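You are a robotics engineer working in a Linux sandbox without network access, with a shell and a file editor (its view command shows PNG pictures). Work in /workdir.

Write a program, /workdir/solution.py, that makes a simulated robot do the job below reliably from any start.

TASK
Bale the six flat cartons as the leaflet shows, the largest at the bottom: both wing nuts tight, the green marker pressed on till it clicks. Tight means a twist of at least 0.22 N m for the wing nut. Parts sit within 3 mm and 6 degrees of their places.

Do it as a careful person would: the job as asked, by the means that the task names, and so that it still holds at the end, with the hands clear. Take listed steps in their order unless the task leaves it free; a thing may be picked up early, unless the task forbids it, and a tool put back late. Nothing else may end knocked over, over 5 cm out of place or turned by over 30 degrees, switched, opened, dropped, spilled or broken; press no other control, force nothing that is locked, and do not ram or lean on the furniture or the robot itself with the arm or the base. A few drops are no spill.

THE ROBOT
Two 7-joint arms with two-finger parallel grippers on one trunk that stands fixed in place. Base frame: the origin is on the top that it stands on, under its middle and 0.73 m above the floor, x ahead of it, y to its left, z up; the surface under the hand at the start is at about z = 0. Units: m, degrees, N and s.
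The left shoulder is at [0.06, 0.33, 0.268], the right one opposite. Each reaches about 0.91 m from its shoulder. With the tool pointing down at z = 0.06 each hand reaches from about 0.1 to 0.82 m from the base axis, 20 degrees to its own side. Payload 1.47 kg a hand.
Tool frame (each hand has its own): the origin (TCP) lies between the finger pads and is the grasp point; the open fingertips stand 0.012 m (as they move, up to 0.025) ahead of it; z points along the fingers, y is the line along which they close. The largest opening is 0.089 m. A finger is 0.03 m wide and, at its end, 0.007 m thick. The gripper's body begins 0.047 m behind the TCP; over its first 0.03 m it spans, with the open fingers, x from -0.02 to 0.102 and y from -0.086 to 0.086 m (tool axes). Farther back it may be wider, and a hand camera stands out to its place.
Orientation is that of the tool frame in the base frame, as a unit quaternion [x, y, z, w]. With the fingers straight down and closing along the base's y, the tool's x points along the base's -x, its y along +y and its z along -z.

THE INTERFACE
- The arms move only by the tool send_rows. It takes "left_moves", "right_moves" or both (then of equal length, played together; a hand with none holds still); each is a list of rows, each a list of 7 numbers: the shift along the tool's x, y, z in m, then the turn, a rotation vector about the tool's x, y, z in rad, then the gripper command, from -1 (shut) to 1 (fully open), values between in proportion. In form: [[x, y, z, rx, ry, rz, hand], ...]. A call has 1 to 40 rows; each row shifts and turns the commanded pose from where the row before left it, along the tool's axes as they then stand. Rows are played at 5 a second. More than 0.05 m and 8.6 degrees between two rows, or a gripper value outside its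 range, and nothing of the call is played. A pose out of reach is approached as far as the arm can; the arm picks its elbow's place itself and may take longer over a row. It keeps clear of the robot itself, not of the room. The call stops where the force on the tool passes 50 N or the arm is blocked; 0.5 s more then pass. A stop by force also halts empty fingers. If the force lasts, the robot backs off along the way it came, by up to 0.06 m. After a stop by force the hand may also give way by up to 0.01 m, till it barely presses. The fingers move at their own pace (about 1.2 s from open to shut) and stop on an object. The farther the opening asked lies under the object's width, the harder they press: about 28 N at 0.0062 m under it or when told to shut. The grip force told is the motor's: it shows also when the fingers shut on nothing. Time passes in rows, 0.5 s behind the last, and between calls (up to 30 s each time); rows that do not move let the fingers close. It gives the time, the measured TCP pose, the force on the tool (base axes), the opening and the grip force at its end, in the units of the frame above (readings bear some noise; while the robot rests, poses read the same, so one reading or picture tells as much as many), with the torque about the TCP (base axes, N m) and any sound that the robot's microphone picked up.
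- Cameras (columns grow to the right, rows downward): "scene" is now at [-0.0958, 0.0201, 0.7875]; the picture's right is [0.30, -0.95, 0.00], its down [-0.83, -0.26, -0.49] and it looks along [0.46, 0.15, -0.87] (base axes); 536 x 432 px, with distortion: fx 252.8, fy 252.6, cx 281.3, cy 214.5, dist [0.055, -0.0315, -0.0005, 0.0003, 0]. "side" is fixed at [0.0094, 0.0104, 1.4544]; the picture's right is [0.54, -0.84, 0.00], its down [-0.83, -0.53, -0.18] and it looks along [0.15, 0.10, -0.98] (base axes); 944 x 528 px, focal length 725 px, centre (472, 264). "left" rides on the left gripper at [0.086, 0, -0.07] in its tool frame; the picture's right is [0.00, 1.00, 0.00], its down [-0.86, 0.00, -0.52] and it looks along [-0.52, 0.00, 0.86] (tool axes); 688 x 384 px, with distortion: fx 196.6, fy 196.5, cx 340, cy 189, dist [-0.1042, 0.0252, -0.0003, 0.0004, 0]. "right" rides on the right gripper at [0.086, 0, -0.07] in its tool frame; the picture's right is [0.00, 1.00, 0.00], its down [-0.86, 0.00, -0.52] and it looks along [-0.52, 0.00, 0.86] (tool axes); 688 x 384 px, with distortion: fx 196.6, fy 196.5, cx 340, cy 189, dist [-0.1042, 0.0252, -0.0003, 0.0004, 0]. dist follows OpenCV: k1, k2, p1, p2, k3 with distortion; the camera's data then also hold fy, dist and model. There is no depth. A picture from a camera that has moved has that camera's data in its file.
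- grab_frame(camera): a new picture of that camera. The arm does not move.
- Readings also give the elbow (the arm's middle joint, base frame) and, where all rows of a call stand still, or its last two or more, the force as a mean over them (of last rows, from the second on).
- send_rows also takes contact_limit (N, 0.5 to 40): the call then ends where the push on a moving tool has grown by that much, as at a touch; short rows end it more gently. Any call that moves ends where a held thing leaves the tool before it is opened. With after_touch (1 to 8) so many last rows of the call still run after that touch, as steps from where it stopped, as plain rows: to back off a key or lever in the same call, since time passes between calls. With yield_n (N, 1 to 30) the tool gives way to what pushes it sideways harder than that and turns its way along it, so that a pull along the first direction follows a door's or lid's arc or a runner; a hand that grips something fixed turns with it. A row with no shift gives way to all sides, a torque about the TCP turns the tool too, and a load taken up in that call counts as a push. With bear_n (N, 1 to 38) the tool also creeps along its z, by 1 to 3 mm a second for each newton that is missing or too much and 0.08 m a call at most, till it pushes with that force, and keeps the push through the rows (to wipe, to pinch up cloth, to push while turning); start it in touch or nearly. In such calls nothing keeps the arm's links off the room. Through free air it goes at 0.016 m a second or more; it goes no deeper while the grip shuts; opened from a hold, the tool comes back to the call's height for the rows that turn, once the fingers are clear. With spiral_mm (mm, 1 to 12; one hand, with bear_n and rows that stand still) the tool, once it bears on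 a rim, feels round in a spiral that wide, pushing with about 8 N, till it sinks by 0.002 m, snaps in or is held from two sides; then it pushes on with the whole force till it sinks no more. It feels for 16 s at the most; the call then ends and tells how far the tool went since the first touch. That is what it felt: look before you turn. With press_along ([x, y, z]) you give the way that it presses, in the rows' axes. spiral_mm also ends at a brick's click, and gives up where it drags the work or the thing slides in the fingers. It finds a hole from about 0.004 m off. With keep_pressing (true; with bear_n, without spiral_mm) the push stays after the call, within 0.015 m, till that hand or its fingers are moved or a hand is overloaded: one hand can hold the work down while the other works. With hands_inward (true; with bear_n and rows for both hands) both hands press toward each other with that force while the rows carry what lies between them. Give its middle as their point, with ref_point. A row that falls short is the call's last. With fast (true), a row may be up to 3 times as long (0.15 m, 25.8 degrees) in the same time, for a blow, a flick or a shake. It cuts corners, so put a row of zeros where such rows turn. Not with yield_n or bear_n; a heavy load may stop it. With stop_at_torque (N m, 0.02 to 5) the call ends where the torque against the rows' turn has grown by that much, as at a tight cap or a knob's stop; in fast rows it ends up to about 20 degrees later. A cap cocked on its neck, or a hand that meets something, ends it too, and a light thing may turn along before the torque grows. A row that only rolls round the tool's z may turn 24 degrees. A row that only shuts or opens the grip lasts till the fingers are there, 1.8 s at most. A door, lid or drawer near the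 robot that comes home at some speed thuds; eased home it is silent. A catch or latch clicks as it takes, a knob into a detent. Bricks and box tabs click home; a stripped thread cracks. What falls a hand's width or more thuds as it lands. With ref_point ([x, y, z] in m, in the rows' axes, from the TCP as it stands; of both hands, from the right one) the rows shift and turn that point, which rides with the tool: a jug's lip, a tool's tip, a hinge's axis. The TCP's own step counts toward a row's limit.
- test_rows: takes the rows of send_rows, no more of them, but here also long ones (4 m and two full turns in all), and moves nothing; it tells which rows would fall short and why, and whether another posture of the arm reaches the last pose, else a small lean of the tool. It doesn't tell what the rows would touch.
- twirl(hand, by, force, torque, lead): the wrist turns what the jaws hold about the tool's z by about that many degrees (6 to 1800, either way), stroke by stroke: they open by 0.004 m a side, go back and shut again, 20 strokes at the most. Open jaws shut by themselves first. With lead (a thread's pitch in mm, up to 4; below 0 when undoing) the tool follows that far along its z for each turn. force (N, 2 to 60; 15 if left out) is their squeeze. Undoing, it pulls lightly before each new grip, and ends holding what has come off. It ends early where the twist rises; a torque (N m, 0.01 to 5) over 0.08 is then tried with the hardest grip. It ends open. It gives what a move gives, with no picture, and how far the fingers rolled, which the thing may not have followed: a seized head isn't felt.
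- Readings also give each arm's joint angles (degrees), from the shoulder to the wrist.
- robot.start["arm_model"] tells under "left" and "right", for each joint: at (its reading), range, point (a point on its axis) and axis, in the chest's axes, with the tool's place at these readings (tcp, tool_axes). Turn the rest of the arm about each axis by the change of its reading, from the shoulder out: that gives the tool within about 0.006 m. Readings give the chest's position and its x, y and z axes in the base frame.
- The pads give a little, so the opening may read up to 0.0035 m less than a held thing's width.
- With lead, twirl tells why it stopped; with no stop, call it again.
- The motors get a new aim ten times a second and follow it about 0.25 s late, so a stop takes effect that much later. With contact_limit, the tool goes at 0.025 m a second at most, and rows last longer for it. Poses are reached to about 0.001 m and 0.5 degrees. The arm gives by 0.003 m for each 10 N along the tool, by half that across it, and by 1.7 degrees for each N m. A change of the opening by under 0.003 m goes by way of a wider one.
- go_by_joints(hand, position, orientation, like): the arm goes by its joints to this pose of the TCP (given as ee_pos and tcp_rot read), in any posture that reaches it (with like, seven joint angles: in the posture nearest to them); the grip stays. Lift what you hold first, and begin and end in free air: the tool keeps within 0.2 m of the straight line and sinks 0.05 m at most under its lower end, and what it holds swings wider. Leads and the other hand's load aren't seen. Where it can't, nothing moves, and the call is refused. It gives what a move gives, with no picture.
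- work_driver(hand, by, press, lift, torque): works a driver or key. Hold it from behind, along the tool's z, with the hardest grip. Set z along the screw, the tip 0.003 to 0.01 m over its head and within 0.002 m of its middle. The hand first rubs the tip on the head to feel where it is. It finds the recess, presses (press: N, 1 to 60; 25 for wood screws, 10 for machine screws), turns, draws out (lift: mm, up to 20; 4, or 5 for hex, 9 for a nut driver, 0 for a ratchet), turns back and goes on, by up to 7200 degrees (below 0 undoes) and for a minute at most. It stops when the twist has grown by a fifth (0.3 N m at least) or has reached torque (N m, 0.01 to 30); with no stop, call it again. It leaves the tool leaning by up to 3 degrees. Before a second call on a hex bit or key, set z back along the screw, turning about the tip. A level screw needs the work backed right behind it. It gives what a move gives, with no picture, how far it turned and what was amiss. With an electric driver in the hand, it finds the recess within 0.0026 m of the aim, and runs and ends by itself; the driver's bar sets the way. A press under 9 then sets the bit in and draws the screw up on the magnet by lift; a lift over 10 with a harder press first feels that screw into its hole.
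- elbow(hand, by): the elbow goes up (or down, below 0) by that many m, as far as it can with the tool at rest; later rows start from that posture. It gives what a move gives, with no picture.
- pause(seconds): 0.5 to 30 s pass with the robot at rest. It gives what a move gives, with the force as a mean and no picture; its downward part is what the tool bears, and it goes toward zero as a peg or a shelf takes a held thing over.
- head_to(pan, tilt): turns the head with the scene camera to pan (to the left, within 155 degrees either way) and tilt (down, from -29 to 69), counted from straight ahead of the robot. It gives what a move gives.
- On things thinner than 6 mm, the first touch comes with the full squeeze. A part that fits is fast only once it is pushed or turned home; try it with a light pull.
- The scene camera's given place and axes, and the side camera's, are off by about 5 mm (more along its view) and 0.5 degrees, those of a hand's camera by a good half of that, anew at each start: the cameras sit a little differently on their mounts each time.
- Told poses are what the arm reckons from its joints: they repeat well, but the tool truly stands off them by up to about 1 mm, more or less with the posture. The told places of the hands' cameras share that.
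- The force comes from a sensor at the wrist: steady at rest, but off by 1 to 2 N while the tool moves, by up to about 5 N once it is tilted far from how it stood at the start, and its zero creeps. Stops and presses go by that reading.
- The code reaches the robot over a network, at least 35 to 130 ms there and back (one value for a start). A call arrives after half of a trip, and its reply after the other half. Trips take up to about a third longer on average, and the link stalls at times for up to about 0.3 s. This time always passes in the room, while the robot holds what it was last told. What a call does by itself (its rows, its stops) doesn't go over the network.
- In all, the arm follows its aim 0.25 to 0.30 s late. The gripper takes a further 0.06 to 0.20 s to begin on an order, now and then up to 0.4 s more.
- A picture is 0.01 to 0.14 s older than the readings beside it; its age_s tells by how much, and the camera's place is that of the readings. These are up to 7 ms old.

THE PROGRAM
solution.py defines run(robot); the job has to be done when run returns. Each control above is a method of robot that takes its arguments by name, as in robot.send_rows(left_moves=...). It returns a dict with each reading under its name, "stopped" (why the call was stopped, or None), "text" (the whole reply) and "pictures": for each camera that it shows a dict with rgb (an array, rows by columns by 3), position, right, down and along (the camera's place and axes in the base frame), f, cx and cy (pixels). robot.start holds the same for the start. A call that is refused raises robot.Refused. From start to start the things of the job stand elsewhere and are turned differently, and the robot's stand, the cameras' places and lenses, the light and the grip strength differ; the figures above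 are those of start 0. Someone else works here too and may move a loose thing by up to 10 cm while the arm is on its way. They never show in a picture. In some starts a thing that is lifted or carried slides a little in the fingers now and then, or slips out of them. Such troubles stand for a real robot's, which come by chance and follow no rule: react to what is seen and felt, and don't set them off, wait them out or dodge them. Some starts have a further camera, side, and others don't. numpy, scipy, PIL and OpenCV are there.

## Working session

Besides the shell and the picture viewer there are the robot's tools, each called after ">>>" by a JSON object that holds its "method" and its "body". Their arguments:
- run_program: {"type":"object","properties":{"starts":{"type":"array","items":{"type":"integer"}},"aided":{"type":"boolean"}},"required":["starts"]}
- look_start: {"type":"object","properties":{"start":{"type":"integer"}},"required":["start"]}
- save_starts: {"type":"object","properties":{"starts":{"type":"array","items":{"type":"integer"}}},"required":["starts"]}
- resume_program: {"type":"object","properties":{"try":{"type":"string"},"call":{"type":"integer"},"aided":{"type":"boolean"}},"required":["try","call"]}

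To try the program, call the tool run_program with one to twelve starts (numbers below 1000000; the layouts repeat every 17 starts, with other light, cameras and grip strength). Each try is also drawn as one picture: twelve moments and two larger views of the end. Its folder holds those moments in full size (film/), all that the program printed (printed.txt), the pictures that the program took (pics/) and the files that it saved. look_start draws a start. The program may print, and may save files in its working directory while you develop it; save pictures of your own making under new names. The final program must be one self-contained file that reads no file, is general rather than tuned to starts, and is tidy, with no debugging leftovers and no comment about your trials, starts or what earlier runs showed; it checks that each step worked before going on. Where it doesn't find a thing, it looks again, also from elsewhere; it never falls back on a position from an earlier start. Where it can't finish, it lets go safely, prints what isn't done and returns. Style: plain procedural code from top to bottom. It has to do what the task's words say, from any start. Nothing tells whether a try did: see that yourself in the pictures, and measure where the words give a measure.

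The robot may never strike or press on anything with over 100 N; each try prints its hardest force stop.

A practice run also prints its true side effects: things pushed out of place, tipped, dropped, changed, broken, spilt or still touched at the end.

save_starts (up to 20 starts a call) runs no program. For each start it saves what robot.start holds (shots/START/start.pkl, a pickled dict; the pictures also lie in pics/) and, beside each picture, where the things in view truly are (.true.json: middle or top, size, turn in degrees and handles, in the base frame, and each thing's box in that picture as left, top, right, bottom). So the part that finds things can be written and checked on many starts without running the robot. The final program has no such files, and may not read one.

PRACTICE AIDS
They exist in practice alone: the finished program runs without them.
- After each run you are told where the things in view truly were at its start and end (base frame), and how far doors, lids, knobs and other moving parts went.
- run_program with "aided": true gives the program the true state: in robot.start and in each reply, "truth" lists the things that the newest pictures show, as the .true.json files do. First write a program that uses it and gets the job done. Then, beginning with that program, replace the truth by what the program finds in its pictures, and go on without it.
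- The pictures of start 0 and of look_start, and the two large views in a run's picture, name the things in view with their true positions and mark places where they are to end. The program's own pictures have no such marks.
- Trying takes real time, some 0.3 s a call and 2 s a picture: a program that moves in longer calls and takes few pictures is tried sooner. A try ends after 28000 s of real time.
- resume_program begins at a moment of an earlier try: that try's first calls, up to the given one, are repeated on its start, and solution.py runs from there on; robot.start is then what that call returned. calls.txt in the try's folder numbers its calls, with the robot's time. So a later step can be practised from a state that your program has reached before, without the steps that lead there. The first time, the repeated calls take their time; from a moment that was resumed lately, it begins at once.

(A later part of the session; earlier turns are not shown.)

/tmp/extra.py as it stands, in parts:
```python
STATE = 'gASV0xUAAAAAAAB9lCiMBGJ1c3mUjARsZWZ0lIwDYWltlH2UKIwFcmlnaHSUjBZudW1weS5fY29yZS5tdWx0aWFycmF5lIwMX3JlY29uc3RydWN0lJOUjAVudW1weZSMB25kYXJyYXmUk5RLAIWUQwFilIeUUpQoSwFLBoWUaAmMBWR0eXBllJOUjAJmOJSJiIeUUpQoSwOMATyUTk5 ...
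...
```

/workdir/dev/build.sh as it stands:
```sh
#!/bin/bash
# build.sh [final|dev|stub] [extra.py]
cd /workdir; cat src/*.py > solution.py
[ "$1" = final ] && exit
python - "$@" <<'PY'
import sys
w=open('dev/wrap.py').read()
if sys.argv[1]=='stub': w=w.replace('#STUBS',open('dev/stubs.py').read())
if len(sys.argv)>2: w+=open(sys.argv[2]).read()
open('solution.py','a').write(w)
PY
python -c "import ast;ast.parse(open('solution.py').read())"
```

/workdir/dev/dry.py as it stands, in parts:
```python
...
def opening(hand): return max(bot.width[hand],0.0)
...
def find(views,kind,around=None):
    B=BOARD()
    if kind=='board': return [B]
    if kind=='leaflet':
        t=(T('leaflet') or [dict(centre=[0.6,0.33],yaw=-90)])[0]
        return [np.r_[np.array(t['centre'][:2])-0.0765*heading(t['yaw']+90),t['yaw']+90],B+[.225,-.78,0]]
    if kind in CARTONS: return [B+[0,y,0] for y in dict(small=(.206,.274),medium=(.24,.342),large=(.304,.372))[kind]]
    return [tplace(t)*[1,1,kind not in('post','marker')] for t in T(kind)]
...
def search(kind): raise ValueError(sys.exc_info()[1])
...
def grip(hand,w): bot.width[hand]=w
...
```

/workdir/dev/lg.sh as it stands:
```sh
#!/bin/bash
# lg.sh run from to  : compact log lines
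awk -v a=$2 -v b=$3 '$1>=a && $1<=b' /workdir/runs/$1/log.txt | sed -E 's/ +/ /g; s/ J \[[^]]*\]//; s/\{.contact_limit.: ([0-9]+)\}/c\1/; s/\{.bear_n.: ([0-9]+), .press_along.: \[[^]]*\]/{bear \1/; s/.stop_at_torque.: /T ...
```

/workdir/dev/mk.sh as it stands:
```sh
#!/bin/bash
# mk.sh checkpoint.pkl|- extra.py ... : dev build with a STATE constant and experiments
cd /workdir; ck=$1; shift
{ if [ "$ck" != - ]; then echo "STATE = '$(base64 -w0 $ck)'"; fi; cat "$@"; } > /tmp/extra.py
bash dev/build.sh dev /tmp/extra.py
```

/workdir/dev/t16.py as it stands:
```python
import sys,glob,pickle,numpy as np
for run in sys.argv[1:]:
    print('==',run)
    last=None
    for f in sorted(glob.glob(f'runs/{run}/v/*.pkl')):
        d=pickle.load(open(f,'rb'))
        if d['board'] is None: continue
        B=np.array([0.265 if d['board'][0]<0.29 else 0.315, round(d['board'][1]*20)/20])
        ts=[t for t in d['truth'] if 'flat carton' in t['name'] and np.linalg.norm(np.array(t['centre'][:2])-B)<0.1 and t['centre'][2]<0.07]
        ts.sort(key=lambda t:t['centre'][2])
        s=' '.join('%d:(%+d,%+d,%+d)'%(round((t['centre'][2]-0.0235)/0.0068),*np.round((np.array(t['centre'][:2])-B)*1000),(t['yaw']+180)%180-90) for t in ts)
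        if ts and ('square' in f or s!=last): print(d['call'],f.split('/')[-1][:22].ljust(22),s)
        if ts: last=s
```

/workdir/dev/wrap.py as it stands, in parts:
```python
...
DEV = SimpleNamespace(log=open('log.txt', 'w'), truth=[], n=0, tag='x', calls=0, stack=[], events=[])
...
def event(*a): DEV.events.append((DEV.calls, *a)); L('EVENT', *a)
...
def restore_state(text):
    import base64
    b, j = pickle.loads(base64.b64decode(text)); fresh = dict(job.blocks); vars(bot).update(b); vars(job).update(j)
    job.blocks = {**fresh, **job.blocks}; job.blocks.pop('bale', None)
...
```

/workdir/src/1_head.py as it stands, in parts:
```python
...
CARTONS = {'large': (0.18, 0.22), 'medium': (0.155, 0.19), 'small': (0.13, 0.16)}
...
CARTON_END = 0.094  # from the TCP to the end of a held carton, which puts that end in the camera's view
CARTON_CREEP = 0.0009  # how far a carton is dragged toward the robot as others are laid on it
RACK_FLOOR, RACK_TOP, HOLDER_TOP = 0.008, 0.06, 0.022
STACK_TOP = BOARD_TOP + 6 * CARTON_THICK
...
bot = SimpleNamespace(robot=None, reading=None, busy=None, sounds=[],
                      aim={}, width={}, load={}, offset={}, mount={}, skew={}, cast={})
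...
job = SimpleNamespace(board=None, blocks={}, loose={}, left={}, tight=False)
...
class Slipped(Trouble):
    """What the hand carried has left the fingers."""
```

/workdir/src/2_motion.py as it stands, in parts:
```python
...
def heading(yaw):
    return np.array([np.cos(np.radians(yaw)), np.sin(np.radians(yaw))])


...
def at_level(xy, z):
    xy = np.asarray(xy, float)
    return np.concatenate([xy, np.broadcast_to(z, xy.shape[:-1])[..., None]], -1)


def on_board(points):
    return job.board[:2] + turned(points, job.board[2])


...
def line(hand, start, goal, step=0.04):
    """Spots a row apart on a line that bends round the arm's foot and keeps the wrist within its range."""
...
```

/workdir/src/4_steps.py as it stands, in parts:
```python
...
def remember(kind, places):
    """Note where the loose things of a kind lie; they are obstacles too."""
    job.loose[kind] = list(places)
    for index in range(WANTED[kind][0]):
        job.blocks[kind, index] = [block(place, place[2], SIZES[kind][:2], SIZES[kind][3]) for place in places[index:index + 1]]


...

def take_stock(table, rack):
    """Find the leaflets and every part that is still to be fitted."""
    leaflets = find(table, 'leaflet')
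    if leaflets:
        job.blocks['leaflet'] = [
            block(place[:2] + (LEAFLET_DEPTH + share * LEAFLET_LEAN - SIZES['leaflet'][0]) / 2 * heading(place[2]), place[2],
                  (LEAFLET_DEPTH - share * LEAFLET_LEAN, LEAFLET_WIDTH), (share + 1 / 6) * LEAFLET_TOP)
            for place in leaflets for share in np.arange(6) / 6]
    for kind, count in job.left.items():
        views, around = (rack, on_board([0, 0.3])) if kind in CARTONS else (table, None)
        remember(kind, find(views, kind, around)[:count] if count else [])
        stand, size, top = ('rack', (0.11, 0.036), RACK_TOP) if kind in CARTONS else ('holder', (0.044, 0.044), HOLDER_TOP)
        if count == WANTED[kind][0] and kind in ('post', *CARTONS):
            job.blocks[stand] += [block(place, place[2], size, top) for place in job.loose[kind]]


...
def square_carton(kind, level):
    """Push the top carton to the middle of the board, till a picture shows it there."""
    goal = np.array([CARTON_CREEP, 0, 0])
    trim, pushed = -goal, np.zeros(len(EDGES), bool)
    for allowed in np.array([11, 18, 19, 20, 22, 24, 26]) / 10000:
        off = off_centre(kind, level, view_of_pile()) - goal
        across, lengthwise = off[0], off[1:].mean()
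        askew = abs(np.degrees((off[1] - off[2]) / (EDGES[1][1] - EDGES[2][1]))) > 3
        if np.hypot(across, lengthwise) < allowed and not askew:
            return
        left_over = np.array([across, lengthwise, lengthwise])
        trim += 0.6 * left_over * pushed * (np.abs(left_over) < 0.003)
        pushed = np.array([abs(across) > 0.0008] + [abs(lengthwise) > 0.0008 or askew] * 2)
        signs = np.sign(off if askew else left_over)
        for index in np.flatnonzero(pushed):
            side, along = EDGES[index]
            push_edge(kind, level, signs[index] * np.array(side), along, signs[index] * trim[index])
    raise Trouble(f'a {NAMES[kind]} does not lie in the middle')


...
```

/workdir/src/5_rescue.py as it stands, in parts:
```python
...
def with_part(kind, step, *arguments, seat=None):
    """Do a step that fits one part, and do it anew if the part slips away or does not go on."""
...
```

View /workdir/pics/m.png

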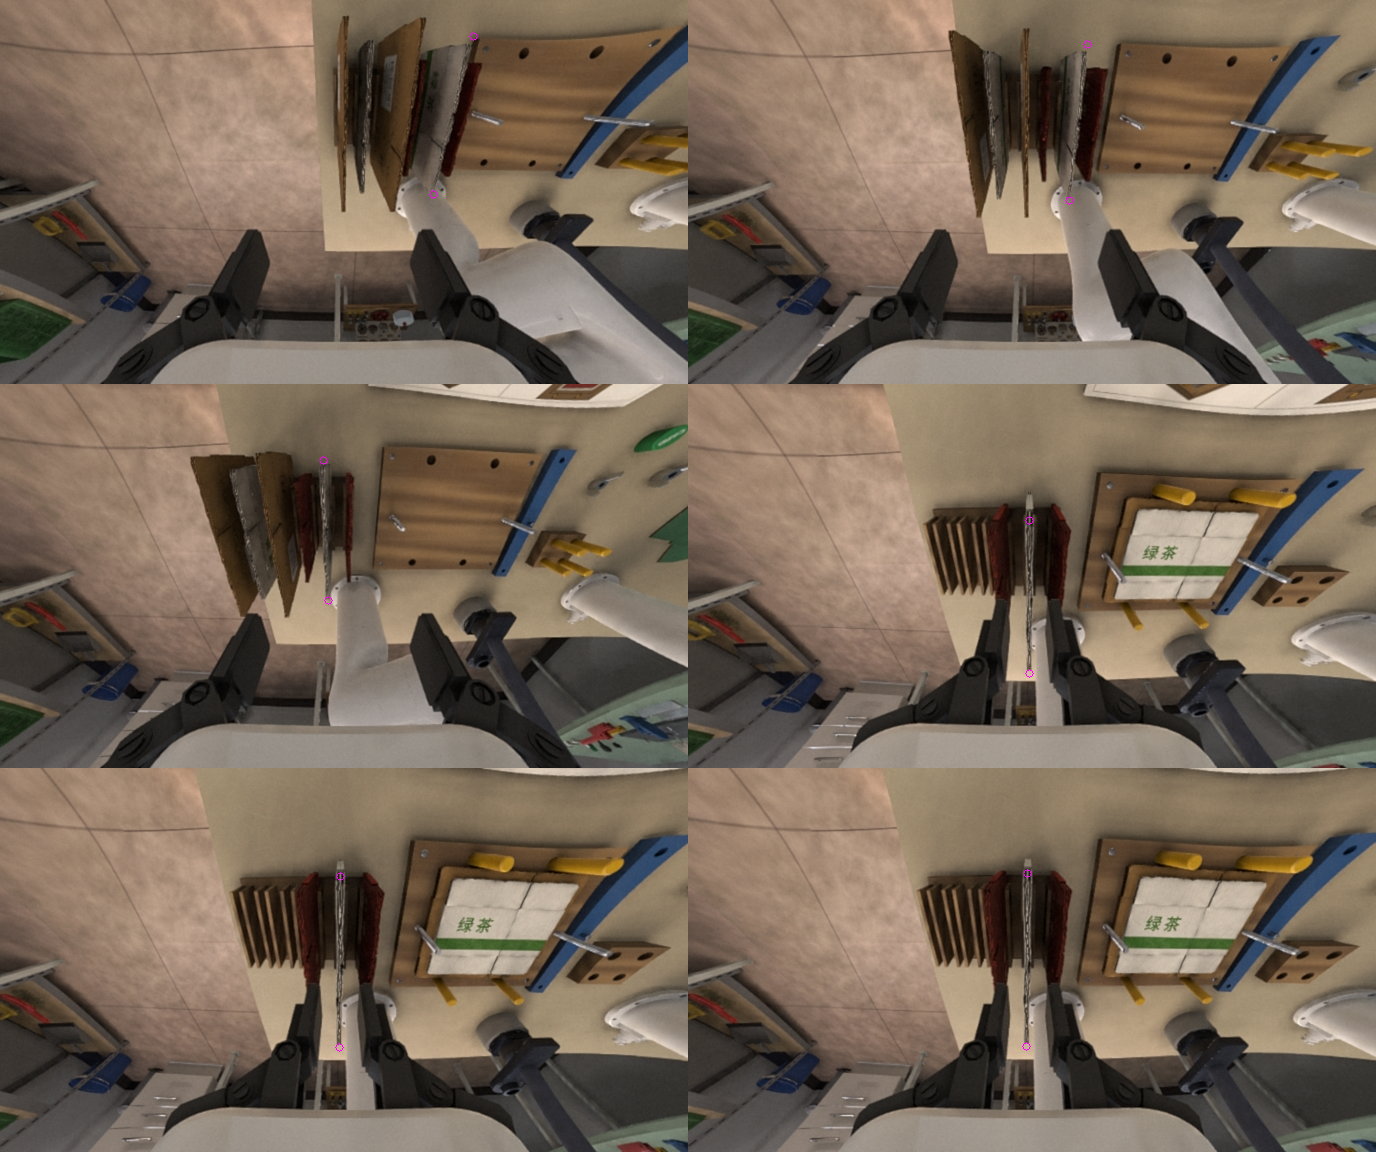

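```bash
cd /workdir && python - <<'E'
def rep(p,a,b):
    s=open(p).read(); assert s.count(a)==1,(p,a); open(p,'w').write(s.replace(a,b))
rep('src/4_steps.py','''def take_stock(table, rack):''','''def find_cartons(views):
    """The places of the waiting cartons, by kind. They stand side by side, so their middles are put on one line."""
    found = {kind: find(views, kind, on_board([0, 0.3]))[:job.left[kind]] for kind in CARTONS if job.left[kind]}
    along = np.r_[heading(job.board[2]), 0]
    middles = [place @ along for places in found.values() for place in places]
    return {kind: [place + (np.median(middles) - place @ along) * along for place in found[kind]] for kind in found}


def take_stock(table, rack):''')
rep('src/4_steps.py','''    for kind, count in job.left.items():
        views, around = (rack, on_board([0, 0.3])) if kind in CARTONS else (table, None)
        remember(kind, find(views, kind, around)[:count] if count else [])
''','''    cartons = find_cartons(rack)
    for kind, count in job.left.items():
        remember(kind, [] if count == 0 else cartons[kind] if kind in CARTONS else find(table, kind)[:count])
''')
E
bash dev/lg.sh 047_start66 174 220 200 | grep -vE " c[0-9]| 1 \[" | cut -c1-150; grep -hE "truth.*\]\) \[|truth \(.*\) \[|< off_centre" runs/047_start*/log.txt | paste - - | awk '{print}' | sed -E 's/.*truth \(\[[^]]*\], ([^,]*), [0-9]+\) (\[[^]]*\]).*off_centre (.*)/\1 \2 \3/' | head -60
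```

```text
 175 338.6 look 34 square_carton_large
 175 338.6 > off_centre large 0.02
 175 338.6 truth ([0.312, 0.302, 0.024], -90.0, 0) [-3. 2.]
 175 338.6 < off_centre [-0.0039 0.0013 0.0014]
 175 338.6 > push_edge large 0.02 [-1. -0.] 0.0 0.0009
 178 340.7 . l 14 [0.2072, 0.2999, 0.0644] a [-90, -20, 0] w 0.0 F [0.0, 0.0, -0.2] Mz -0.01 
 178 344.1 chose left [ 0.228 0.3 0.0481 269.8985 -20. 0. ] 0 room 0.0029 strain 0.91
 182 348.6 > push_edge large 0.02 [0. 1.] 0.045 0.0
 184 348.6 . l 18 [0.3607, 0.437, 0.0629] a [-180, 0, 0] w 0.0 F [-0.1, 0.1, 0.1] Mz 0.0 
 184 353.1 chose left [ 0.3612 0.4163 0.0463 179.8985 0. 0. ] 0 room 0.0020 strain 0.73
 188 357.8 > push_edge large 0.02 [0. 1.] -0.045 0.0
 190 357.8 . l 29 [0.2707, 0.4361, 0.0633] a [0, 0, 0] w 0.0 F [-0.2, 0.1, -0.1] Mz 0.0 
 190 364.5 chose left [ 0.2712 0.4164 0.0463 -0.1015 0. 0. ] 0 room 0.0020 strain 0.96
 196 369.2 . l 26 [0.3076, 0.2942, 0.2099] a [180, 0, 0] w 0.0887 F [0.0, 0.1, -0.1] Mz 0.0 
 196 376.3 chose left [ 0.3076 0.2955 0.21 179.8985 0. 0. ] 0.0888 room 0.1426 strain 0.73
 198 377.3 look 35 square_carton_large
 198 377.3 > off_centre large 0.02
 198 377.3 truth ([0.316, 0.299, 0.024], -90.0, 0) [ 1. -1.]
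 198 377.3 < off_centre [ 0.0003 -0.0024 -0.0018]
 198 377.3 > push_edge large 0.02 [-0. -1.] 0.045 0.001237500000000001
 201 379.5 . l 8 [0.36, 0.164, 0.0625] a [180, 0, 0] w 0.0 F [0.3, 0.3, 0.0] Mz 0.0 
 201 381.7 chose left [ 0.3608 0.1845 0.0463 -180.1015 0. 0. ] 0 room 0.0020 strain 0.72
 205 386.2 > push_edge large 0.02 [-0. -1.] -0.045 0.001237500000000001
 206 386.2 . l 15 [0.24, 0.5684, 0.3318] a [-101, 0, 0] w 0.0 F [0.1, 0.4, 0.0] Mz 0.01 
 209 391.3 . r 40 [0.2711, 0.058, 0.1017] a [-31, 0, 0] w 0.0 F [-0.2, -0.6, 0.2] Mz 0.0 
 210 400.0 . r 7 [0.2713, 0.1641, 0.062] a [0, 0, 0] w 0.0 F [0.0, -0.6, 0.2] Mz 0.0 
 210 402.1 chose right [ 0.2708 0.1847 0.0463 -0.1015 0. 0. ] 0 room 0.0020 strain 0.70
 215 406.8 . r 32 [0.2397, -0.5703, 0.3294] a [-173, 0, 0] w 0.0 F [-0.4, -0.4, 0.5] Mz 0.0 
 217 413.8 . l 14 [0.3077, 0.296, 0.2093] a [-180, 0, 0] w 0.0887 F [0.2, 0.3, 0.1] Mz 0.01 
 217 418.8 chose left [ 0.3076 0.2955 0.21 179.8985 0. 0. ] 0.0888 room 0.1426 strain 0.73
 219 419.9 look 36 square_carton_large
 219 419.9 > off_centre large 0.02
 219 419.9 truth ([0.315, 0.302, 0.024], -90.0, 0) [-0. 2.]
 219 419.9 < off_centre [-0.0006 0.001 0.001 ]
 219 419.9 > lay_carton large 0.0269
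 219 419.9 > take large
-90.0 [-3.  4.] [-0.0036  0.0045  0.0045]
-90.0 [2. 0.] [0.0015 0.     0.0006]
-90.0 [-4.  2.] [-0.0041  0.0018  0.0021]
-90.0 [2. 1.] [0.0014 0.0008 0.0011]
-91.0 [-1.  3.] [-0.001   0.0028  0.0036]
-90.0 [2. 0.] [ 0.0014 -0.0005  0.0003]
-90.0 [-3.  2.] [-0.002   0.0021  0.0028]
-90.0 [1. 0.] [0.0004 0.0004 0.0008]
-90.0 [-2.  3.] [-0.0013  0.0028  0.0024]
-90.0 [1. 1.] [0.0013 0.0005 0.001 ]
-89.0 [-1.  3.] [0.     0.0033 0.003 ]
-90.0 [1. 0.] [0.0009 0.0005 0.001 ]
 102   211.2        pose_of post near [0.236 0.168 0.03 ] -> [0.2605 0.1817 0.0292] tilt 85 axis 27 xyaw 117 share 0.36 truth ([0.26, 0.182, 0.028], -63.0, 90) [ 0.5 -0.3  1.2] 0.7s	 102   211.2        pose_of post near [0.282 0.192 0.03 ] -> [0.2608 0.1812 0.0331] tilt 77 axis 26 xyaw 127 share 0.36 truth ([0.26, 0.182, 0.028], -63.0, 90) [ 0.8 -0.8  5.1] 0.7s
 102   211.2        pose_of post near [0.118 0.608 0.01 ] -> [0.1116 0.6104 0.0096] tilt 44 axis -43 xyaw -68 share 0.06 truth ([0.26, 0.182, 0.028], -63.0, 90) [-148.4  428.4  -18.4] 0.7s	 102   211.2        pose_of post near [0.15  0.684 0.01 ] -> [0.0796 0.7289 0.0119] tilt 120 axis 115 xyaw -143 share 0.00 truth ([0.26, 0.182, 0.028], -63.0, 90) [-180.4  546.9  -16.1] 0.7s
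 102   211.2        pose_of post near [0.448 0.68  0.01 ] -> [ 0.4588  0.6989 -0.0222] tilt 133 axis 77 xyaw -43 share -0.00 truth ([0.26, 0.182, 0.028], -63.0, 90) [198.8 516.9 -50.2] 0.6s	 102   211.2        pose_of post near [0.464 0.608 0.01 ] -> [0.4473 0.6595 0.0177] tilt 132 axis 79 xyaw 36 share -0.05 truth ([0.26, 0.182, 0.028], -63.0, 90) [187.3 477.5 -10.3] 0.6s
 115   231.5        pose_of post near [0.261 0.181 0.033] -> [0.2601 0.1821 0.027 ] tilt 89 axis -153 xyaw -64 share 0.39 truth ([0.26, 0.182, 0.028], -63.0, 90) [ 0.1  0.1 -1. ] 0.5s	 144   297.6        pose_of post near [ 0.625 -0.179  0.041] -> [ 0.6265 -0.1794  0.0394] tilt 1 axis -172 xyaw -2 share 0.48 truth ([0.627, -0.179, 0.04], -132.0, 0) [-0.5 -0.4 -0.6] 0.6s
-90.0 [-3.  0.] [-0.0039  0.0001  0.001 ]
-90.0 [1. 1.] [0.0015 0.0003 0.0005]
-90.0 [-4.  2.] [-0.003   0.0015  0.0024]
-90.0 [1. 0.] [ 0.0008 -0.0008 -0.0004]
-90.0 [0. 1.] [-0.001   0.0008  0.0008]
-90.0 [0. 1.] [-0.0001  0.0009  0.0005]
-90.0 [-5.  2.] [-0.0044  0.0015  0.0018]
-90.0 [0. 0.] [ 0.     -0.0005 -0.0006]
-90.0 [-2.  2.] [-0.001   0.0018  0.002 ]
-90.0 [ 1. -1.] [ 0.0015 -0.0016 -0.0015]
-90.0 [-3.  3.] [-0.0023  0.0021  0.002 ]
-90.0 [ 1. -1.] [ 0.001  -0.0008 -0.0011]
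 771  1579.5        pose_of marker near [ 0.466 -0.026  0.01 ] -> [ 0.4667 -0.027   0.0101] tilt 3 axis 144 xyaw -85 share 0.46 truth ([0.466, -0.027, 0.009], -9.0, 0) [ 0.7 -0.   1.1] 0.5s	 771  1579.5        pose_of marker near [ 0.432 -0.392  0.01 ] -> [ 0.4399 -0.3883  0.0062] tilt 66 axis 99 xyaw -165 share 0.26 truth ([0.466, -0.027, 0.009], -9.0, 0) [ -26.1 -361.3   -2.8] 0.5s
 771  1579.5        pose_of marker near [ 0.228 -0.39   0.01 ] -> [ 0.2209 -0.3882  0.0049] tilt 58 axis 76 xyaw 163 share 0.27 truth ([0.466, -0.027, 0.009], -9.0, 0) [-245.1 -361.2   -4.1] 0.5s	 771  1579.5        pose_of marker near [ 0.294 -0.318  0.01 ] -> [ 0.282  -0.3123  0.0006] tilt 68 axis -38 xyaw 43 share 0.15 truth ([0.466, -0.027, 0.009], -9.0, 0) [-184.  -285.3   -8.4] 0.5s
 771  1579.5        pose_of marker near [ 0.446 -0.49   0.01 ] -> [ 0.4542 -0.4803  0.0192] tilt 79 axis 7 xyaw 88 share 0.14 truth ([0.466, -0.027, 0.009], -9.0, 0) [ -11.8 -453.3   10.2] 0.5s	 771  1579.5        pose_of marker near [ 0.372 -0.318  0.01 ] -> [ 0.3799 -0.3115  0.0039] tilt 64 axis -140 xyaw -58 share 0.16 truth ([0.466, -0.027, 0.009], -9.0, 0) [ -86.1 -284.5   -5.1] 0.5s
 783  1598.5        pose_of marker near [ 0.467 -0.027  0.01 ] -> [ 0.4661 -0.0269  0.0095] tilt 3 axis -15 xyaw 49 share 0.48 truth ([0.466, -0.027, 0.009], -9.0, 0) [0.1 0.1 0.5] 0.4s	 175   338.6        truth ([0.312, 0.302, 0.024], -90.0, 0) [-3.  2.]
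 175   338.6      < off_centre [-0.0039  0.0013  0.0014]	 198   377.3        truth ([0.316, 0.299, 0.024], -90.0, 0) [ 1. -1.]
 198   377.3      < off_centre [ 0.0003 -0.0024 -0.0018]	 219   419.9        truth ([0.315, 0.302, 0.024], -90.0, 0) [-0.  2.]
 219   419.9      < off_centre [-0.0006  0.001   0.001 ]	 241   460.7        truth ([0.311, 0.301, 0.031], -90.0, 0) [-4.  1.]
 241   460.7      < off_centre [-0.0045  0.      0.0004]	 253   478.1        truth ([0.316, 0.301, 0.031], -90.0, 0) [1. 1.]
 253   478.1      < off_centre [0.0009 0.0004 0.001 ]	 275   518.6        truth ([0.314, 0.301, 0.038], -90.0, 0) [-1.  1.]
 275   518.6      < off_centre [-0.002   0.0004 -0.0001]	 286   534.3        truth ([0.317, 0.301, 0.038], -90.0, 0) [2. 1.]
 286   534.3      < off_centre [0.0006 0.0004 0.0001]	 308   574.6        truth ([0.313, 0.299, 0.044], -90.0, 0) [-2. -1.]
 308   574.6      < off_centre [-0.0029 -0.0018 -0.0014]	 333   621.8        truth ([0.316, 0.3, 0.044], -90.0, 0) [1. 0.]
 333   621.8      < off_centre [ 0.0006 -0.0005 -0.0009]	 370   690.9        truth ([0.313, 0.303, 0.051], -90.0, 0) [-2.  3.]
 370   690.9      < off_centre [-0.0023  0.002   0.0021]	 393   721.0        truth ([0.316, 0.3, 0.051], -90.0, 0) [1. 0.]
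 393   721.0      < off_centre [ 0.0015 -0.0011 -0.0008]	 430   789.3        truth ([0.314, 0.301, 0.058], -90.0, 0) [-1.  1.]
 430   789.3      < off_centre [0.0004 0.001  0.0005]	 175   327.6        truth ([0.262, 0.153, 0.024], -90.0, 0) [-3.  3.]
 175   327.6      < off_centre [-0.0028  0.0026  0.0033]	 200   368.5        truth ([0.266, 0.15, 0.024], -90.0, 0) [1. 0.]
 200   368.5      < off_centre [ 0.0005 -0.0001  0.0005]	 223   416.8        truth ([0.261, 0.154, 0.031], -90.0, 0) [-4.  4.]
 223   416.8      < off_centre [-0.0039  0.0034  0.0043]	 249   469.2        truth ([0.266, 0.15, 0.031], -90.0, 0) [1. 0.]
 249   469.2      < off_centre [ 0.0009 -0.0001  0.0008]	 271   511.4        truth ([0.265, 0.153, 0.038], -90.0, 0) [-0.  3.]
 271   511.4      < off_centre [-0.0004  0.0029  0.003 ]	 299   570.6        truth ([0.266, 0.15, 0.038], -90.0, 0) [1. 0.]
 299   570.6      < off_centre [ 0.001   0.     -0.0001]	 341   630.6        truth ([0.263, 0.153, 0.044], -90.0, 0) [-2.  3.]
 341   630.6      < off_centre [-0.0025  0.0025  0.0028]	 364   669.5        truth ([0.267, 0.15, 0.044], -90.0, 0) [2. 0.]
 364   669.5      < off_centre [ 0.0016 -0.0003 -0.0003]	 388   719.2        truth ([0.264, 0.155, 0.051], -90.0, 0) [-1.  5.]
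 388   719.2      < off_centre [-0.0004  0.0049  0.0058]	 412   760.6        truth ([0.266, 0.15, 0.051], -91.0, 0) [1. 0.]
 412   760.6      < off_centre [ 0.001  -0.0003  0.0005]	 435   808.3        truth ([0.264, 0.155, 0.058], -90.0, 0) [-1.  5.]
 435   808.3      < off_centre [0.0005 0.0031 0.0035]	 452   829.3        truth ([0.264, 0.151, 0.058], -91.0, 0) [-1.  1.]
 452   829.3      < off_centre [ 0.0001 -0.0004  0.001 ]	
```

```bash
cd /workdir && bash dev/lg.sh 047_start47 452 492 200 | cut -c1-175; python dev/t16.py 047_start47 | tail -6 | cut -c1-130
```

```text
 452 905.5 . l 16 [0.3667, 0.2142, 0.2629] a [90, 40, 0] w 0.0067 F [0.6, 0.6, -1.5] Mz 0.06 
 453 909.4 . l 3 [0.3675, 0.2141, 0.1818] a [90, 40, 0] w 0.0067 F [0.4, 0.5, -1.3] Mz 0.04 
 454 910.6 . l 35 {'contact_limit': 1.2} [0.3536, 0.2142, 0.166] a [90, 40, 0] w 0.0067 F [0.4, 0.8, -0.7] Mz 0.09 row 23 (left hand): TOUCH by as much as 
 455 915.9 . l 1 [0.3566, 0.2143, 0.1681] a [90, 40, 0] w 0.0067 F [0.4, 0.6, -1.2] Mz 0.05 
 456 916.7 . l 17 {'contact_limit': 1.2} [0.3536, 0.2142, 0.1659] a [90, 40, 0] w 0.0067 F [0.0, 0.5, -0.5] Mz 0.04 row 5 (left hand): TOUCH by as much as w 
 456 918.4 < land 0.013665008795672671
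 456 918.4 > take_anew left small 0.05450000000000001 90.11017167586591
 456 918.4 > land left [ 0.3597 0.2142 0.1835 90.1102 0. 0. ]
 457 918.4 . l 8 [0.3596, 0.2144, 0.2985] a [90, 0, 0] w 0.0067 F [-0.2, 0.6, -1.3] Mz -0.02 
 458 920.6 . l 2 [0.36, 0.2142, 0.2189] a [90, 0, 0] w 0.0067 F [0.4, 1.2, -1.0] Mz -0.01 
 459 921.7 . l 35 {'contact_limit': 1.2} [0.3597, 0.214, 0.1968] a [90, 0, 0] w 0.0067 F [0.3, 0.6, -0.7] Mz -0.02 row 24 (left hand): TOUCH by as much as 
 460 927.1 . l 1 [0.3595, 0.214, 0.2] a [90, 0, 0] w 0.0067 F [0.3, 0.6, -1.6] Mz -0.01 
 461 927.9 . l 16 {'contact_limit': 1.2} [0.3602, 0.2137, 0.1968] a [90, 0, 0] w 0.0067 F [0.4, 0.6, -0.5] Mz 0.0 row 6 (left hand): TOUCH by as much as w 
 461 929.7 < land 0.013175132427291236
 462 929.7 . l 1 [0.3602, 0.2145, 0.1967] a [90, 0, 0] w 0.012 F [0.3, 0.8, -1.0] Mz 0.0 
 463 930.7 . l 4 [0.3594, 0.2148, 0.1838] a [90, 0, 0] w 0.012 F [0.1, 0.3, -1.0] Mz -0.01 
 464 932.1 . l 1 [0.3594, 0.2148, 0.1839] a [90, 0, 0] w 0.0067 F [0.3, 0.5, -1.1] Mz 0.0 
 464 933.5 > slid_aside left
 466 934.6 look 62 slid_aside_left
 466 934.6 truth ([0.359, 0.202, 0.12], -90.0, 90) aside -0.0011
 466 934.6 < slid_aside -0.0004999999999999475
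 466 934.6 > land left [ 0.3448 0.2141 0.1553 90.1102 40. 0. ]
 467 934.6 . l 8 [0.3673, 0.2139, 0.262] a [90, 40, 0] w 0.0067 F [0.5, 0.5, -1.7] Mz 0.04 
 468 937.0 . l 2 [0.3678, 0.2145, 0.1823] a [90, 40, 0] w 0.0067 F [0.3, 0.8, -1.0] Mz 0.08 
 469 938.0 . l 35 {'contact_limit': 1.2} [0.3499, 0.2142, 0.1617] a [90, 40, 0] w 0.0067 F [-0.1, 0.1, -0.5] Mz 0.03 row 29 (left hand): TOUCH by as much as 
 470 944.4 . l 1 [0.3524, 0.2144, 0.1637] a [90, 40, 0] w 0.0067 F [0.4, 0.6, -1.1] Mz 0.04 
 471 945.2 . l 11 {'contact_limit': 1.2} [0.35, 0.2143, 0.1623] a [90, 40, 0] w 0.0067 F [0.3, 0.2, -0.7] Mz 0.03 row 6 (left hand): TOUCH by as much as w 
 471 947.0 < land 0.008593341282395917
 471 947.0 > take_anew left small 0.05450000000000001 90.11017167586591
 471 947.0 > land left [ 0.3597 0.2142 0.1835 90.1102 0. 0. ]
 472 947.0 . l 8 [0.3592, 0.2142, 0.2988] a [90, 0, 0] w 0.0067 F [0.3, 0.6, -1.4] Mz -0.01 
 473 949.2 . l 3 [0.3594, 0.2145, 0.2179] a [90, 0, 0] w 0.0067 F [0.1, 0.8, -1.6] Mz -0.01 
 474 950.4 . l 34 {'contact_limit': 1.2} [0.3605, 0.2139, 0.1916] a [90, 0, 0] w 0.0067 F [0.1, 0.3, 0.3] Mz -0.01 row 30 (left hand): TOUCH by as much as 
 475 957.0 . l 1 [0.3602, 0.2138, 0.1945] a [90, 0, 0] w 0.0067 F [-0.3, 0.4, -1.5] Mz -0.01 
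 476 957.8 . l 11 {'contact_limit': 1.2} [0.3597, 0.2141, 0.1916] a [90, 0, 0] w 0.0067 F [0.2, 0.6, -0.4] Mz 0.0 row 6 (left hand): TOUCH by as much as w 
 476 959.7 < land 0.007975132427291226
 477 959.7 . l 1 [0.3597, 0.2141, 0.1915] a [90, 0, 0] w 0.012 F [-0.1, 0.6, -1.0] Mz 0.0 
 478 960.7 . l 2 [0.3597, 0.2141, 0.183] a [90, 0, 0] w 0.012 F [0.2, 0.6, -1.3] Mz 0.0 
 479 961.7 . l 1 [0.3597, 0.2141, 0.1831] a [90, 0, 0] w 0.0067 F [0.3, 0.6, -1.1] Mz -0.01 
 479 963.0 > slid_aside left
 481 964.0 look 63 slid_aside_left
 481 964.0 truth ([0.36, 0.202, 0.12], -90.0, 90) aside -0.0015
 481 964.0 < slid_aside -0.0014999999999999484
 481 964.0 > land left [ 0.3448 0.2141 0.1553 90.1102 40. 0. ]
 482 964.0 . l 8 [0.3678, 0.2137, 0.2624] a [90, 40, 0] w 0.0067 F [0.3, 0.6, -1.7] Mz 0.05 
 483 966.4 . l 3 [0.3679, 0.2144, 0.1824] a [90, 40, 0] w 0.0067 F [0.2, 0.5, -1.4] Mz 0.05 
 484 967.6 . l 35 {'contact_limit': 1.2} [0.3447, 0.2141, 0.1558] a [90, 40, 0] w 0.0067 F [0.4, 0.7, -1.0] Mz 0.07 
 484 975.2 < land 0.0002070371710900141
 485 975.2 . l 1 [0.3447, 0.2141, 0.1557] a [90, 40, 0] w 0.012 F [0.2, 0.5, -1.2] Mz 0.04 
 486 976.8 . l 16 c8 [0.3468, 0.214, 0.0908] a [90, 27, 0] w 0.0853 F [0.2, 0.4, -0.7] Mz 0.02 
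 487 980.8 . l 7 [0.3627, 0.2145, 0.1227] a [90, 27, 0] w 0.0853 F [0.3, 0.8, -1.5] Mz 0.04 
 488 982.8 . l 1 [0.3625, 0.2142, 0.1503] a [90, 27, 0] w 0.0853 F [0.4, 0.6, -1.4] Mz 0.04 
 488 983.7 > square_carton small 0.05450000000000001
 490 983.7 . l 14 [0.2745, 0.1998, 0.2092] a [180, 0, 0] w 0.0888 F [0.1, 0.6, -1.1] Mz -0.01 
 490 987.2 chose left [ 0.2747 0.2 0.21 180.1102 0. 0. ] 0.0888 room 0.1142 strain 0.73
 492 988.3 look 64 square_carton_small
 492 988.3 > off_centre small 0.05450000000000001
 492 988.3 truth ([0.312, 0.203, 0.058], -90.0, 0) [-3. 3.]
 492 988.3 < off_centre [-0.0023 0.0021 0.002 ]
 492 988.3 > push_edge small 0.05450000000000001 [-1. -0.] 0.0 0.0009
442 060_square_carton_smal 0:(+1,+0,+0) 1:(+1,+0,+0) 2:(+0,+1,+0) 3:(+0,+0,+0) 4:(+1,-1,+0)
466 062_slid_aside_left.pk 0:(+1,+0,+0) 1:(+1,+0,+0) 2:(-1,+1,+0) 3:(+0,+0,+0) 4:(+1,-1,+0)
481 063_slid_aside_left.pk 0:(+1,+0,+0) 1:(+1,-1,+0) 2:(-1,+1,+0) 3:(-1,-1,+0) 4:(+0,-2,+0)
492 064_square_carton_smal 0:(+1,+0,+0) 1:(+1,-1,+0) 2:(-1,+1,+0) 3:(-1,-1,+0) 4:(-2,-1,+0) 5:(-3,+3,+0)
519 065_square_carton_smal 0:(+1,+0,+0) 1:(+1,-1,+0) 2:(-1,+1,+0) 3:(-1,-1,+0) 4:(-2,-1,+0) 5:(+1,-1,+0)
542 068_set_bar_.pkl       0:(+1,+0,+0) 1:(+1,-1,+0) 2:(-1,+0,+0) 3:(+0,-1,+0) 4:(-1,-2,+0) 5:(+1,-1,+0)
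```

```bash
cd /workdir && python - <<'E'
def rep(p,a,b):
    s=open(p).read(); assert s.count(a)==1,(p,a); open(p,'w').write(s.replace(a,b))
rep('src/4_steps.py','''    goal = np.array([CARTON_CREEP, 0, 0])
''','''    goal = np.array([CARTON_CREEP * job.left[kind], 0, 0])
''')
rep('src/4_steps.py','np.array([11, 18, 19, 20, 22, 24, 26])','np.array([0, 18, 19, 20, 22, 24, 26])')
rep('src/4_steps.py','''        trim += 0.6 * left_over * pushed * (np.abs(left_over) < 0.003)
        pushed = np.array([abs(across) > 0.0008] + [abs(lengthwise) > 0.0008 or askew] * 2)
        signs = np.sign(off if askew else left_over)
''','''        trim += 0.5 * left_over * pushed * (np.abs(left_over) < 0.003)
        pushed = (np.abs(left_over) >= 0.4 * allowed) | [False, askew, askew]
        signs = np.copysign(1, off if askew else left_over)
''')
rep('src/1_head.py','''CARTON_CREEP = 0.0009  # how far a carton is dragged toward the robot as others are laid on it''',
'''CARTON_CREEP = 0.001  # how far a carton is dragged toward the robot as its twin is laid on it''')
E
sed -n '/^def square_carton/,/^def set_bar/p' src/4_steps.py; ls runs/047_start38/ck runs/047_start66/ck; ls dev/x*.py; grep -l "drop" dev/x*.py | tail -2 | xargs tail -n 40; bash dev/lg.sh 047_start38 463 490 200 | cut -c1-170
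```

```text
def square_carton(kind, level):
    """Push the top carton to the middle of the board, till a picture shows it there."""
    goal = np.array([CARTON_CREEP * job.left[kind], 0, 0])
    trim, pushed = -goal, np.zeros(len(EDGES), bool)
    for allowed in np.array([0, 18, 19, 20, 22, 24, 26]) / 10000:
        off = off_centre(kind, level, view_of_pile()) - goal
        across, lengthwise = off[0], off[1:].mean()
        askew = abs(np.degrees((off[1] - off[2]) / (EDGES[1][1] - EDGES[2][1]))) > 3
        if np.hypot(across, lengthwise) < allowed and not askew:
            return
        left_over = np.array([across, lengthwise, lengthwise])
        trim += 0.5 * left_over * pushed * (np.abs(left_over) < 0.003)
        pushed = (np.abs(left_over) >= 0.4 * allowed) | [False, askew, askew]
        signs = np.copysign(1, off if askew else left_over)
        for index in np.flatnonzero(pushed):
            side, along = EDGES[index]
            push_edge(kind, level, signs[index] * np.array(side), along, signs[index] * trim[index])
    raise Trouble(f'a {NAMES[kind]} does not lie in the middle')


def set_bar():
runs/047_start38/ck:
0069_post.pkl
0092_post.pkl
0113_post.pkl
0135_post.pkl
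0159_large.pkl
0208_large.pkl
0258_medium.pkl
0305_medium.pkl
0352_small.pkl
0401_small.pkl
0463_bar.pkl
0484_nut.pkl
0545_nut.pkl
0678_marker.pkl

runs/047_start66/ck:
0069_post.pkl
0091_post.pkl
0112_post.pkl
0136_post.pkl
0154_large.pkl
0219_large.pkl
0253_medium.pkl
0286_medium.pkl
0333_small.pkl
0393_small.pkl
0430_bar.pkl
0451_nut.pkl
0512_nut.pkl
0679_marker.pkl
dev/x1.py
dev/x10.py
dev/x11.py
dev/x2.py
dev/x3.py
dev/x4.py
dev/x5.py
dev/x6.py
dev/x7.py
dev/x8.py
dev/x9.py
==> dev/x7.py <==
def half_turn(nut, **options):
    nut.start[2] = 0
    return True
def patch_state():
    restore_state(STATE)
    job.blocks['pile'] = [block(job.board, job.board[2], CARTONS[k], BOARD_TOP + (i + 1) * CARTON_THICK) for i, k in enumerate(['large', 'large', 'medium', 'medium', 'small', 'small'])]
    job.blocks['bar'] = [block(job.board, job.board[2] + 90, BAR_SIZE, BAR_TOP)]
    job.blocks['pin'] = [block(job.board, 0, (0.008, 0.008), STACK_TOP + PIN_TOP)]
def bale():
    patch_state()
    for kind, step, args, drops in (('nut', start_nut, [on_board(STUDS)[1]], 2), ('marker', set_marker, [], 2)):
        DEV.drops = drops
        try:
            with_part(kind, step, *args)
        except Trouble as e:
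            event('GAVE UP', kind, str(e)); free_hands()

==> dev/x8.py <==
def attempt(*a):
    try: rescue(*a)
    except Trouble as e: event('GAVE UP', str(e)); free_hands()
def bale():
    patch_state()
    remember('nut', job.loose['nut'][:1])
    for lean, xy in (((50, 0), [0.42, -0.06]), ((-50, 20), [0.43, -0.05])):
        hand, drop = take('nut', [spot(job.board, 0.15, y) for y in EVERY_WAY]); rise(hand, drop + 0.03)
        o = approach([Option(hand, [spot(xy, 0.08, y, lean)], opening(hand)) for y in EVERY_WAY])
        bot.load.clear(); grip(hand, 0.05); rise(hand, 0.16)
        attempt('nut', at_level(xy, 0.01), None, False)
TRIES = 4
 463 905.8 look 57 square_carton_small
 463 905.8 > off_centre small 0.05450000000000001
 463 905.8 truth ([0.316, 0.15, 0.058], -90.0, 0) [1. 0.]
 463 905.8 < off_centre [0.0009 0.0005 0.001 ]
 463 905.8 > set_bar 
 463 905.8 > take bar
 464 905.8 . r 1 [0.2754, 0.1501, 0.2105] a [180, 0, 0] w 0.0416 F [-0.8, -0.2, 0.1] Mz 0.0 
 466 907.8 . r 10 [0.3964, -0.0324, 0.099] a [175, 0, 0] w 0.0416 F [-0.7, -0.4, 0.1] Mz -0.01 
 466 910.4 chose right [ 0.3954 -0.0328 0.028 174.5 0. 0. ] 0.041 room 0.0033 strain 0.67
 468 911.5 look 58 take_bar
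 468 911.5 > locate bar [ 0.3638 -0.0277 -5.5 ]
 468 911.5 truth ([0.363, -0.028, 0.014], -5.0, 0) score 0.48 err [ 1. 0.5 -0.2]
 468 911.5 < locate [ 0.364 -0.0275 -5.2 ]
 469 911.5 . r 1 [0.3953, -0.0314, 0.0732] a [175, 0, 0] w 0.0416 F [-0.7, -0.2, 0.4] Mz 0.0 
 470 913.4 . r 12 c5 [0.3958, -0.032, 0.0292] a [175, 0, 0] w 0.0416 F [-0.8, -0.5, 0.3] Mz 0.0 
 471 916.4 . r 1 [0.3958, -0.0318, 0.0294] a [175, 0, 0] w 0.032 F [-0.9, -0.2, 0.6] Mz -0.01 
 471 917.8 < take ('right', np.float64(0.028975132427291227))
 472 917.8 . r 4 [0.3957, -0.0321, 0.0595] a [175, 0, 0] w 0.032 F [-0.8, -0.7, -2.5] Mz 0.0 
 472 919.1 > fit right bar [0.3153 0.1504] [ 89.9087 -90.0913] 0.028975132427291227 0.1 0.061399999999999996
 474 919.1 . r 17 [0.3152, 0.151, 0.155] a [-90, 0, 0] w 0.032 F [-0.9, -0.5, -2.6] Mz 0.01 
 474 923.4 chose right [ 0.3153 0.1504 0.154 -90.0913 0.0871 -0.0248] 0.032 room 0.0140 strain 0.58
 476 924.4 look 59 fit_rightbar
 476 924.4 > held bar 0.028975132427291227
 476 924.4 truth held ([0.315, 0.119, 0.139], 90.0, 0) [32. 0.1 -1.6] 0.0
 476 924.4 < held 0.03292631404158439
 477 924.4 . r 1 [0.3151, 0.1831, 0.1375] a [-90, 0, 0] w 0.032 F [-0.9, -0.5, -2.8] Mz 0.01 
 478 925.7 . r 14 c3 [0.3158, 0.1833, 0.0913] a [-90, 0, 0] w 0.032 F [-1.0, -0.4, -1.1] Mz 0.0 row 14 (right hand): TOUCH by as much as 
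 479 929.1 . r 1 [0.3158, 0.1833, 0.0913] a [-90, 0, 0] w 0.0497 F [-0.9, -0.3, 0.2] Mz 0.0 
 480 930.3 . r 2 [0.3159, 0.1832, 0.141] a [-90, 0, 0] w 0.0497 F [-0.9, -0.5, 0.1] Mz 0.0 
 482 931.3 . r 14 [0.2755, 0.1508, 0.2109] a [180, 0, 0] w 0.0883 F [-0.7, -0.2, 0.1] Mz 0.0 
 482 935.4 chose right [ 0.2753 0.1505 0.21 179.9087 0. 0. ] 0.0888 room 0.1372 strain 0.64
 484 936.4 look 60 set_bar_
 484 936.4 > set_nut [0.3151 0.0304]
 484 936.4 > take nut
 485 936.4 . r 1 [0.2754, 0.151, 0.2107] a [180, 0, 0] w 0.0361 F [-1.0, -0.3, 0.2] Mz 0.0 
 487 938.5 . r 13 [0.3784, -0.0996, 0.0983] a [102, 0, 0] w 0.0361 F [-0.9, -0.2, 0.3] Mz 0.01 
 487 941.8 chose right [ 0.379 -0.0997 0.028 102. 0. 0. ] 0.036 room 0.0038 strain 0.73
 489 942.8 look 61 take_nut
 489 942.8 > locate nut [ 0.379 -0.0997 84. ]
 489 942.8 truth ([0.379, -0.1, 0.012], 84.0, 0) score 0.88 err [0.2 0.5 0. ]
 489 942.8 < locate [ 0.3792 -0.0995 84. ]
 490 942.8 . r 1 [0.38, -0.0995, 0.0729] a [102, 0, 0] w 0.0361 F [-0.9, -0.4, 0.0] Mz -0.01 
```

```bash
cd /workdir && grep -h -B1 -E "left the tool" runs/0[34]*/log.txt | grep -E "left the tool" | cut -c1-110 | head -5; for f in runs/0[234]*/log.txt; do python - "$f" <<'E'
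import sys,re
L=open(sys.argv[1]).read().split('\n')
cur=''
for i,l in enumerate(L):
    m=re.search(r'> (set_post|set_bar|set_nut|start_nut|set_marker|lay_carton)',l)
    if m: cur=m.group(1)
    if 'left the tool' in l and ' . ' in l:
        m=re.search(r'\. ([lr]) (\d+) .*?(\[[-\d., ]+\]).*?(row \d+)',l)
        print(sys.argv[1].split('/')[1],cur,m.groups() if m else l[:100])
E
done; cat dev/x2.py | head -30
```

```text
 523  1024.1        . l 34  [0.2561, -0.054, 0.1407] a [-134, 0, 20] w 0.0 F [3.0, 1.3, 1.0] Mz 0.03 J [140, 1
  45   103.6  . l 11  [0.2794, -0.075, 0.2108] a [134, 0, 0] w 0.0 F [-2.4, -1.8, -0.1] Mz -0.01 J [-27, -8, 8
  95   211.7  . l 12  [0.455, -0.1905, 0.0897] a [15, 0, 0] w 0.0 F [-0.2, 0.0, 0.1] Mz -0.01 J [-112, -47, 15
  62   133.7  . l 10  [0.2505, -0.1008, 0.0913] a [-178, 0, 0] w 0.0 F [0.8, -1.2, 3.3] Mz -0.03 J [-69, -16, 
  96   208.6  . r 10  [0.3307, 0.0998, 0.1593] a [-78, 0, 0] w 0.0 F [0.0, 0.1, 0.5] Mz 0.0 J [19, 15, 42, 114
030_start1 start_nut ('l', '34', '[0.2561, -0.054, 0.1407]', 'row 27')
031_start0  ('l', '11', '[0.2794, -0.075, 0.2108]', 'row 9')
031_start1  ('l', '12', '[0.455, -0.1905, 0.0897]', 'row 1')
031_start2  ('l', '10', '[0.2505, -0.1008, 0.0913]', 'row 2')
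031_start2  ('r', '10', '[0.3307, 0.0998, 0.1593]', 'row 10')
031_start5  ('l', '13', '[0.3312, 0.099, 0.1619]', 'row 2')
033_start40 set_post ('r', '2', '[0.2133, 0.3602, 0.1071]', 'row 1')
045_start2 set_post ('l', '16', '[0.4166, 0.1602, 0.1028]', 'row 16')
047_start47 set_post ('r', '19', '[0.2129, 0.2596, 0.108]', 'row 19')
047_start47 set_marker ('r', '27', '[0.443, 0.008, 0.1277]', 'row 18')
def bale():
    rng = np.random.default_rng()
    for hand in HANDS:
        raise_elbow(hand, spot(PARK[hand], HIGH, bearing(hand, PARK[hand]) + 180))
    views = survey(); take_stock(views)
    DEV.stack.append('rack'); use('left')
    for y in (0.37, 0.29, 0.21):
        xy = within_reach('left', job.board[:2] + [-0.03, y], low=0.22)
        travel('left', spot(xy, HIGH, 180), OPEN); views.append(look('left'))
    DEV.stack.pop()
    take_stock(views)
    if not T('leaflet', [t for v in views for t in v.truth]): print('no leaflet truth')
    for hand in HANDS[::-1]:
        calibrate(hand)
    for kind in ('post', 'post', 'bar', 'nut', 'nut', 'marker', 'large', 'large', 'medium', 'small'):
        DEV.stack.append('take_' + kind)
        place, others, hand, grasp, width = plan_grasp(kind, HANDS)
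        use(hand)
        travel(hand, shifted(grasp, [*rng.normal(0, 0.003, 2), 0.07, rng.normal(0, 2)]), width)
        v = look(hand); locate(kind, v, place)
        job.loose[kind] = others
        job.blocks['x' + kind] = job.blocks.get('x' + kind, []) + job.blocks[kind]
        DEV.stack.pop()
```

```bash
cd /workdir && cat > dev/x12.py <<'E'
DEV.drops = [1.0, 0.65, 0.35]
_follow = follow
def follow(hand, spots, width):
    if hand in bot.load and DEV.drops and any(s.startswith('fit') for s in DEV.stack):
        share = DEV.drops.pop(0); event('DROP', share)
        _follow(hand, spots[:max(1, round(share * len(spots)))], width)
        load = bot.load.pop(hand); grip(hand, opening(hand) + 0.02); grip(hand, 0); bot.load[hand] = load
        raise Slipped('it slipped out of the fingers')
    _follow(hand, spots, width)
def bale():
    restore_state(STATE)
    with_part('bar', set_bar, seat=at_level(job.board[:2], STACK_TOP))
E
bash dev/mk.sh runs/047_start38/ck/0463_bar.pkl dev/x12.py
```

```text
(no output)
```

>>> {"method": "resume_program", "body": {"try": "047_start38", "call": 463, "aided": true}}

```text
start 38: the program ran to its end; ended at 1594 s after 414 calls; force stops 0; side effects: none; picture: runs/048_start38/film.png
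truly, at the start (base frame, m): guide post middle [0.221, -0.111, 0.043], turned 90.0 degrees; guide post middle [0.269, -0.111, 0.043], turned 90.0 degrees; guide post middle [0.221, -0.159, 0.043], turned 90.0 degrees; guide post middle [0.269, -0.159, 0.043], turned 90.0 degrees; large flat carton middle [0.315, 0.522, 0.098], turned 0.0 degrees; large flat carton middle [0.315, 0.454, 0.098], turned 0.0 degrees; medium flat carton middle [0.315, 0.492, 0.086], turned 0.0 degrees; medium flat carton middle [0.315, 0.39, 0.086], turned 0.0 degrees; small flat carton middle [0.315, 0.424, 0.073], turned 0.0 degrees; small flat carton middle [0.315, 0.356, 0.073], turned 0.0 degrees; press bar middle [0.363, -0.028, 0.014], turned -5.0 degrees; wing nut middle [0.159, -0.205, 0.012], turned -10.0 degrees; wing nut middle [0.379, -0.1, 0.012], turned 84.0 degrees; bale marker middle [0.499, -0.106, 0.009], turned 80.0 degrees; leaflet middle [0.614, 0.15, 0.133], turned -90.0 degrees
truly, at the end (base frame, m): guide post middle [0.213, 0.09, 0.043], turned -50.0 degrees; guide post middle [0.213, 0.21, 0.043], turned -101.0 degrees; guide post middle [0.416, 0.09, 0.043], turned -147.0 degrees; guide post middle [0.416, 0.21, 0.043], turned 133.0 degrees; large flat carton middle [0.317, 0.15, 0.024], turned -90.0 degrees; large flat carton middle [0.316, 0.151, 0.031], turned -90.0 degrees; medium flat carton middle [0.315, 0.15, 0.037], turned -90.0 degrees; medium flat carton middle [0.314, 0.151, 0.044], turned -90.0 degrees; small flat carton middle [0.307, 0.157, 0.051], turned -92.0 degrees; small flat carton middle [0.296, 0.166, 0.058], turned -98.0 degrees; press bar middle [0.385, -0.231, 0.014], turned -120.0 degrees; wing nut middle [0.159, -0.205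, 0.012], turned -10.0 degrees; wing nut middle [0.409, -0.107, 0.012], turned 65.0 degrees; bale marker middle [0.499, -0.106, 0.009], turned 80.0 degrees; green return box left back ear middle [0.219, -0.544, 0.002], turned to -0.0 degrees (shut 90.0, open 0.0); green return box left side middle [0.219, -0.632, 0.002], turned to -0.0 degrees (shut 90.0, open 0.0)
truly, parts that move: green return box left back ear turns from 90 (shut) to 0 (open) degrees: 0 at the start, 0 to 0 on the way, -0 at the end; green return box left side turns from 90 (shut) to 0 (open) degrees: -0 at the start, -0 to -0 on the way, -0 at the end; green return box lid flap turns from 90 (shut) to 0 (open) degrees: -0 at the start, -0.1 to -0 on the way, -0.1 at the end; green return box lid turns from 90 (shut) to 0 (open) degrees: -0 at the start, -0 to -0 on the way, 0 at the end; green return box left lid wing turns from 90 (shut) to 0 (open) degrees: 0 at the start, 0 to 0 on the way, 0 at the end; green return box right lid wing turns from 90 (shut) to 0 (open) degrees: 0 at the start, 0 to 0 on the way, -0 at the end
Trying again: it slipped out of the fingers.
Trying again: it slipped out of the fingers.
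Stopped: the press bar could not be stood up again. Not done: fit 1 x press bar, fit 2 x wing nut, fit 1 x marker, tighten the wing nuts.
calls 414 cpu 75 events [(10, 'DROP', 1.0), (108, 'DROP', 0.65)]
```

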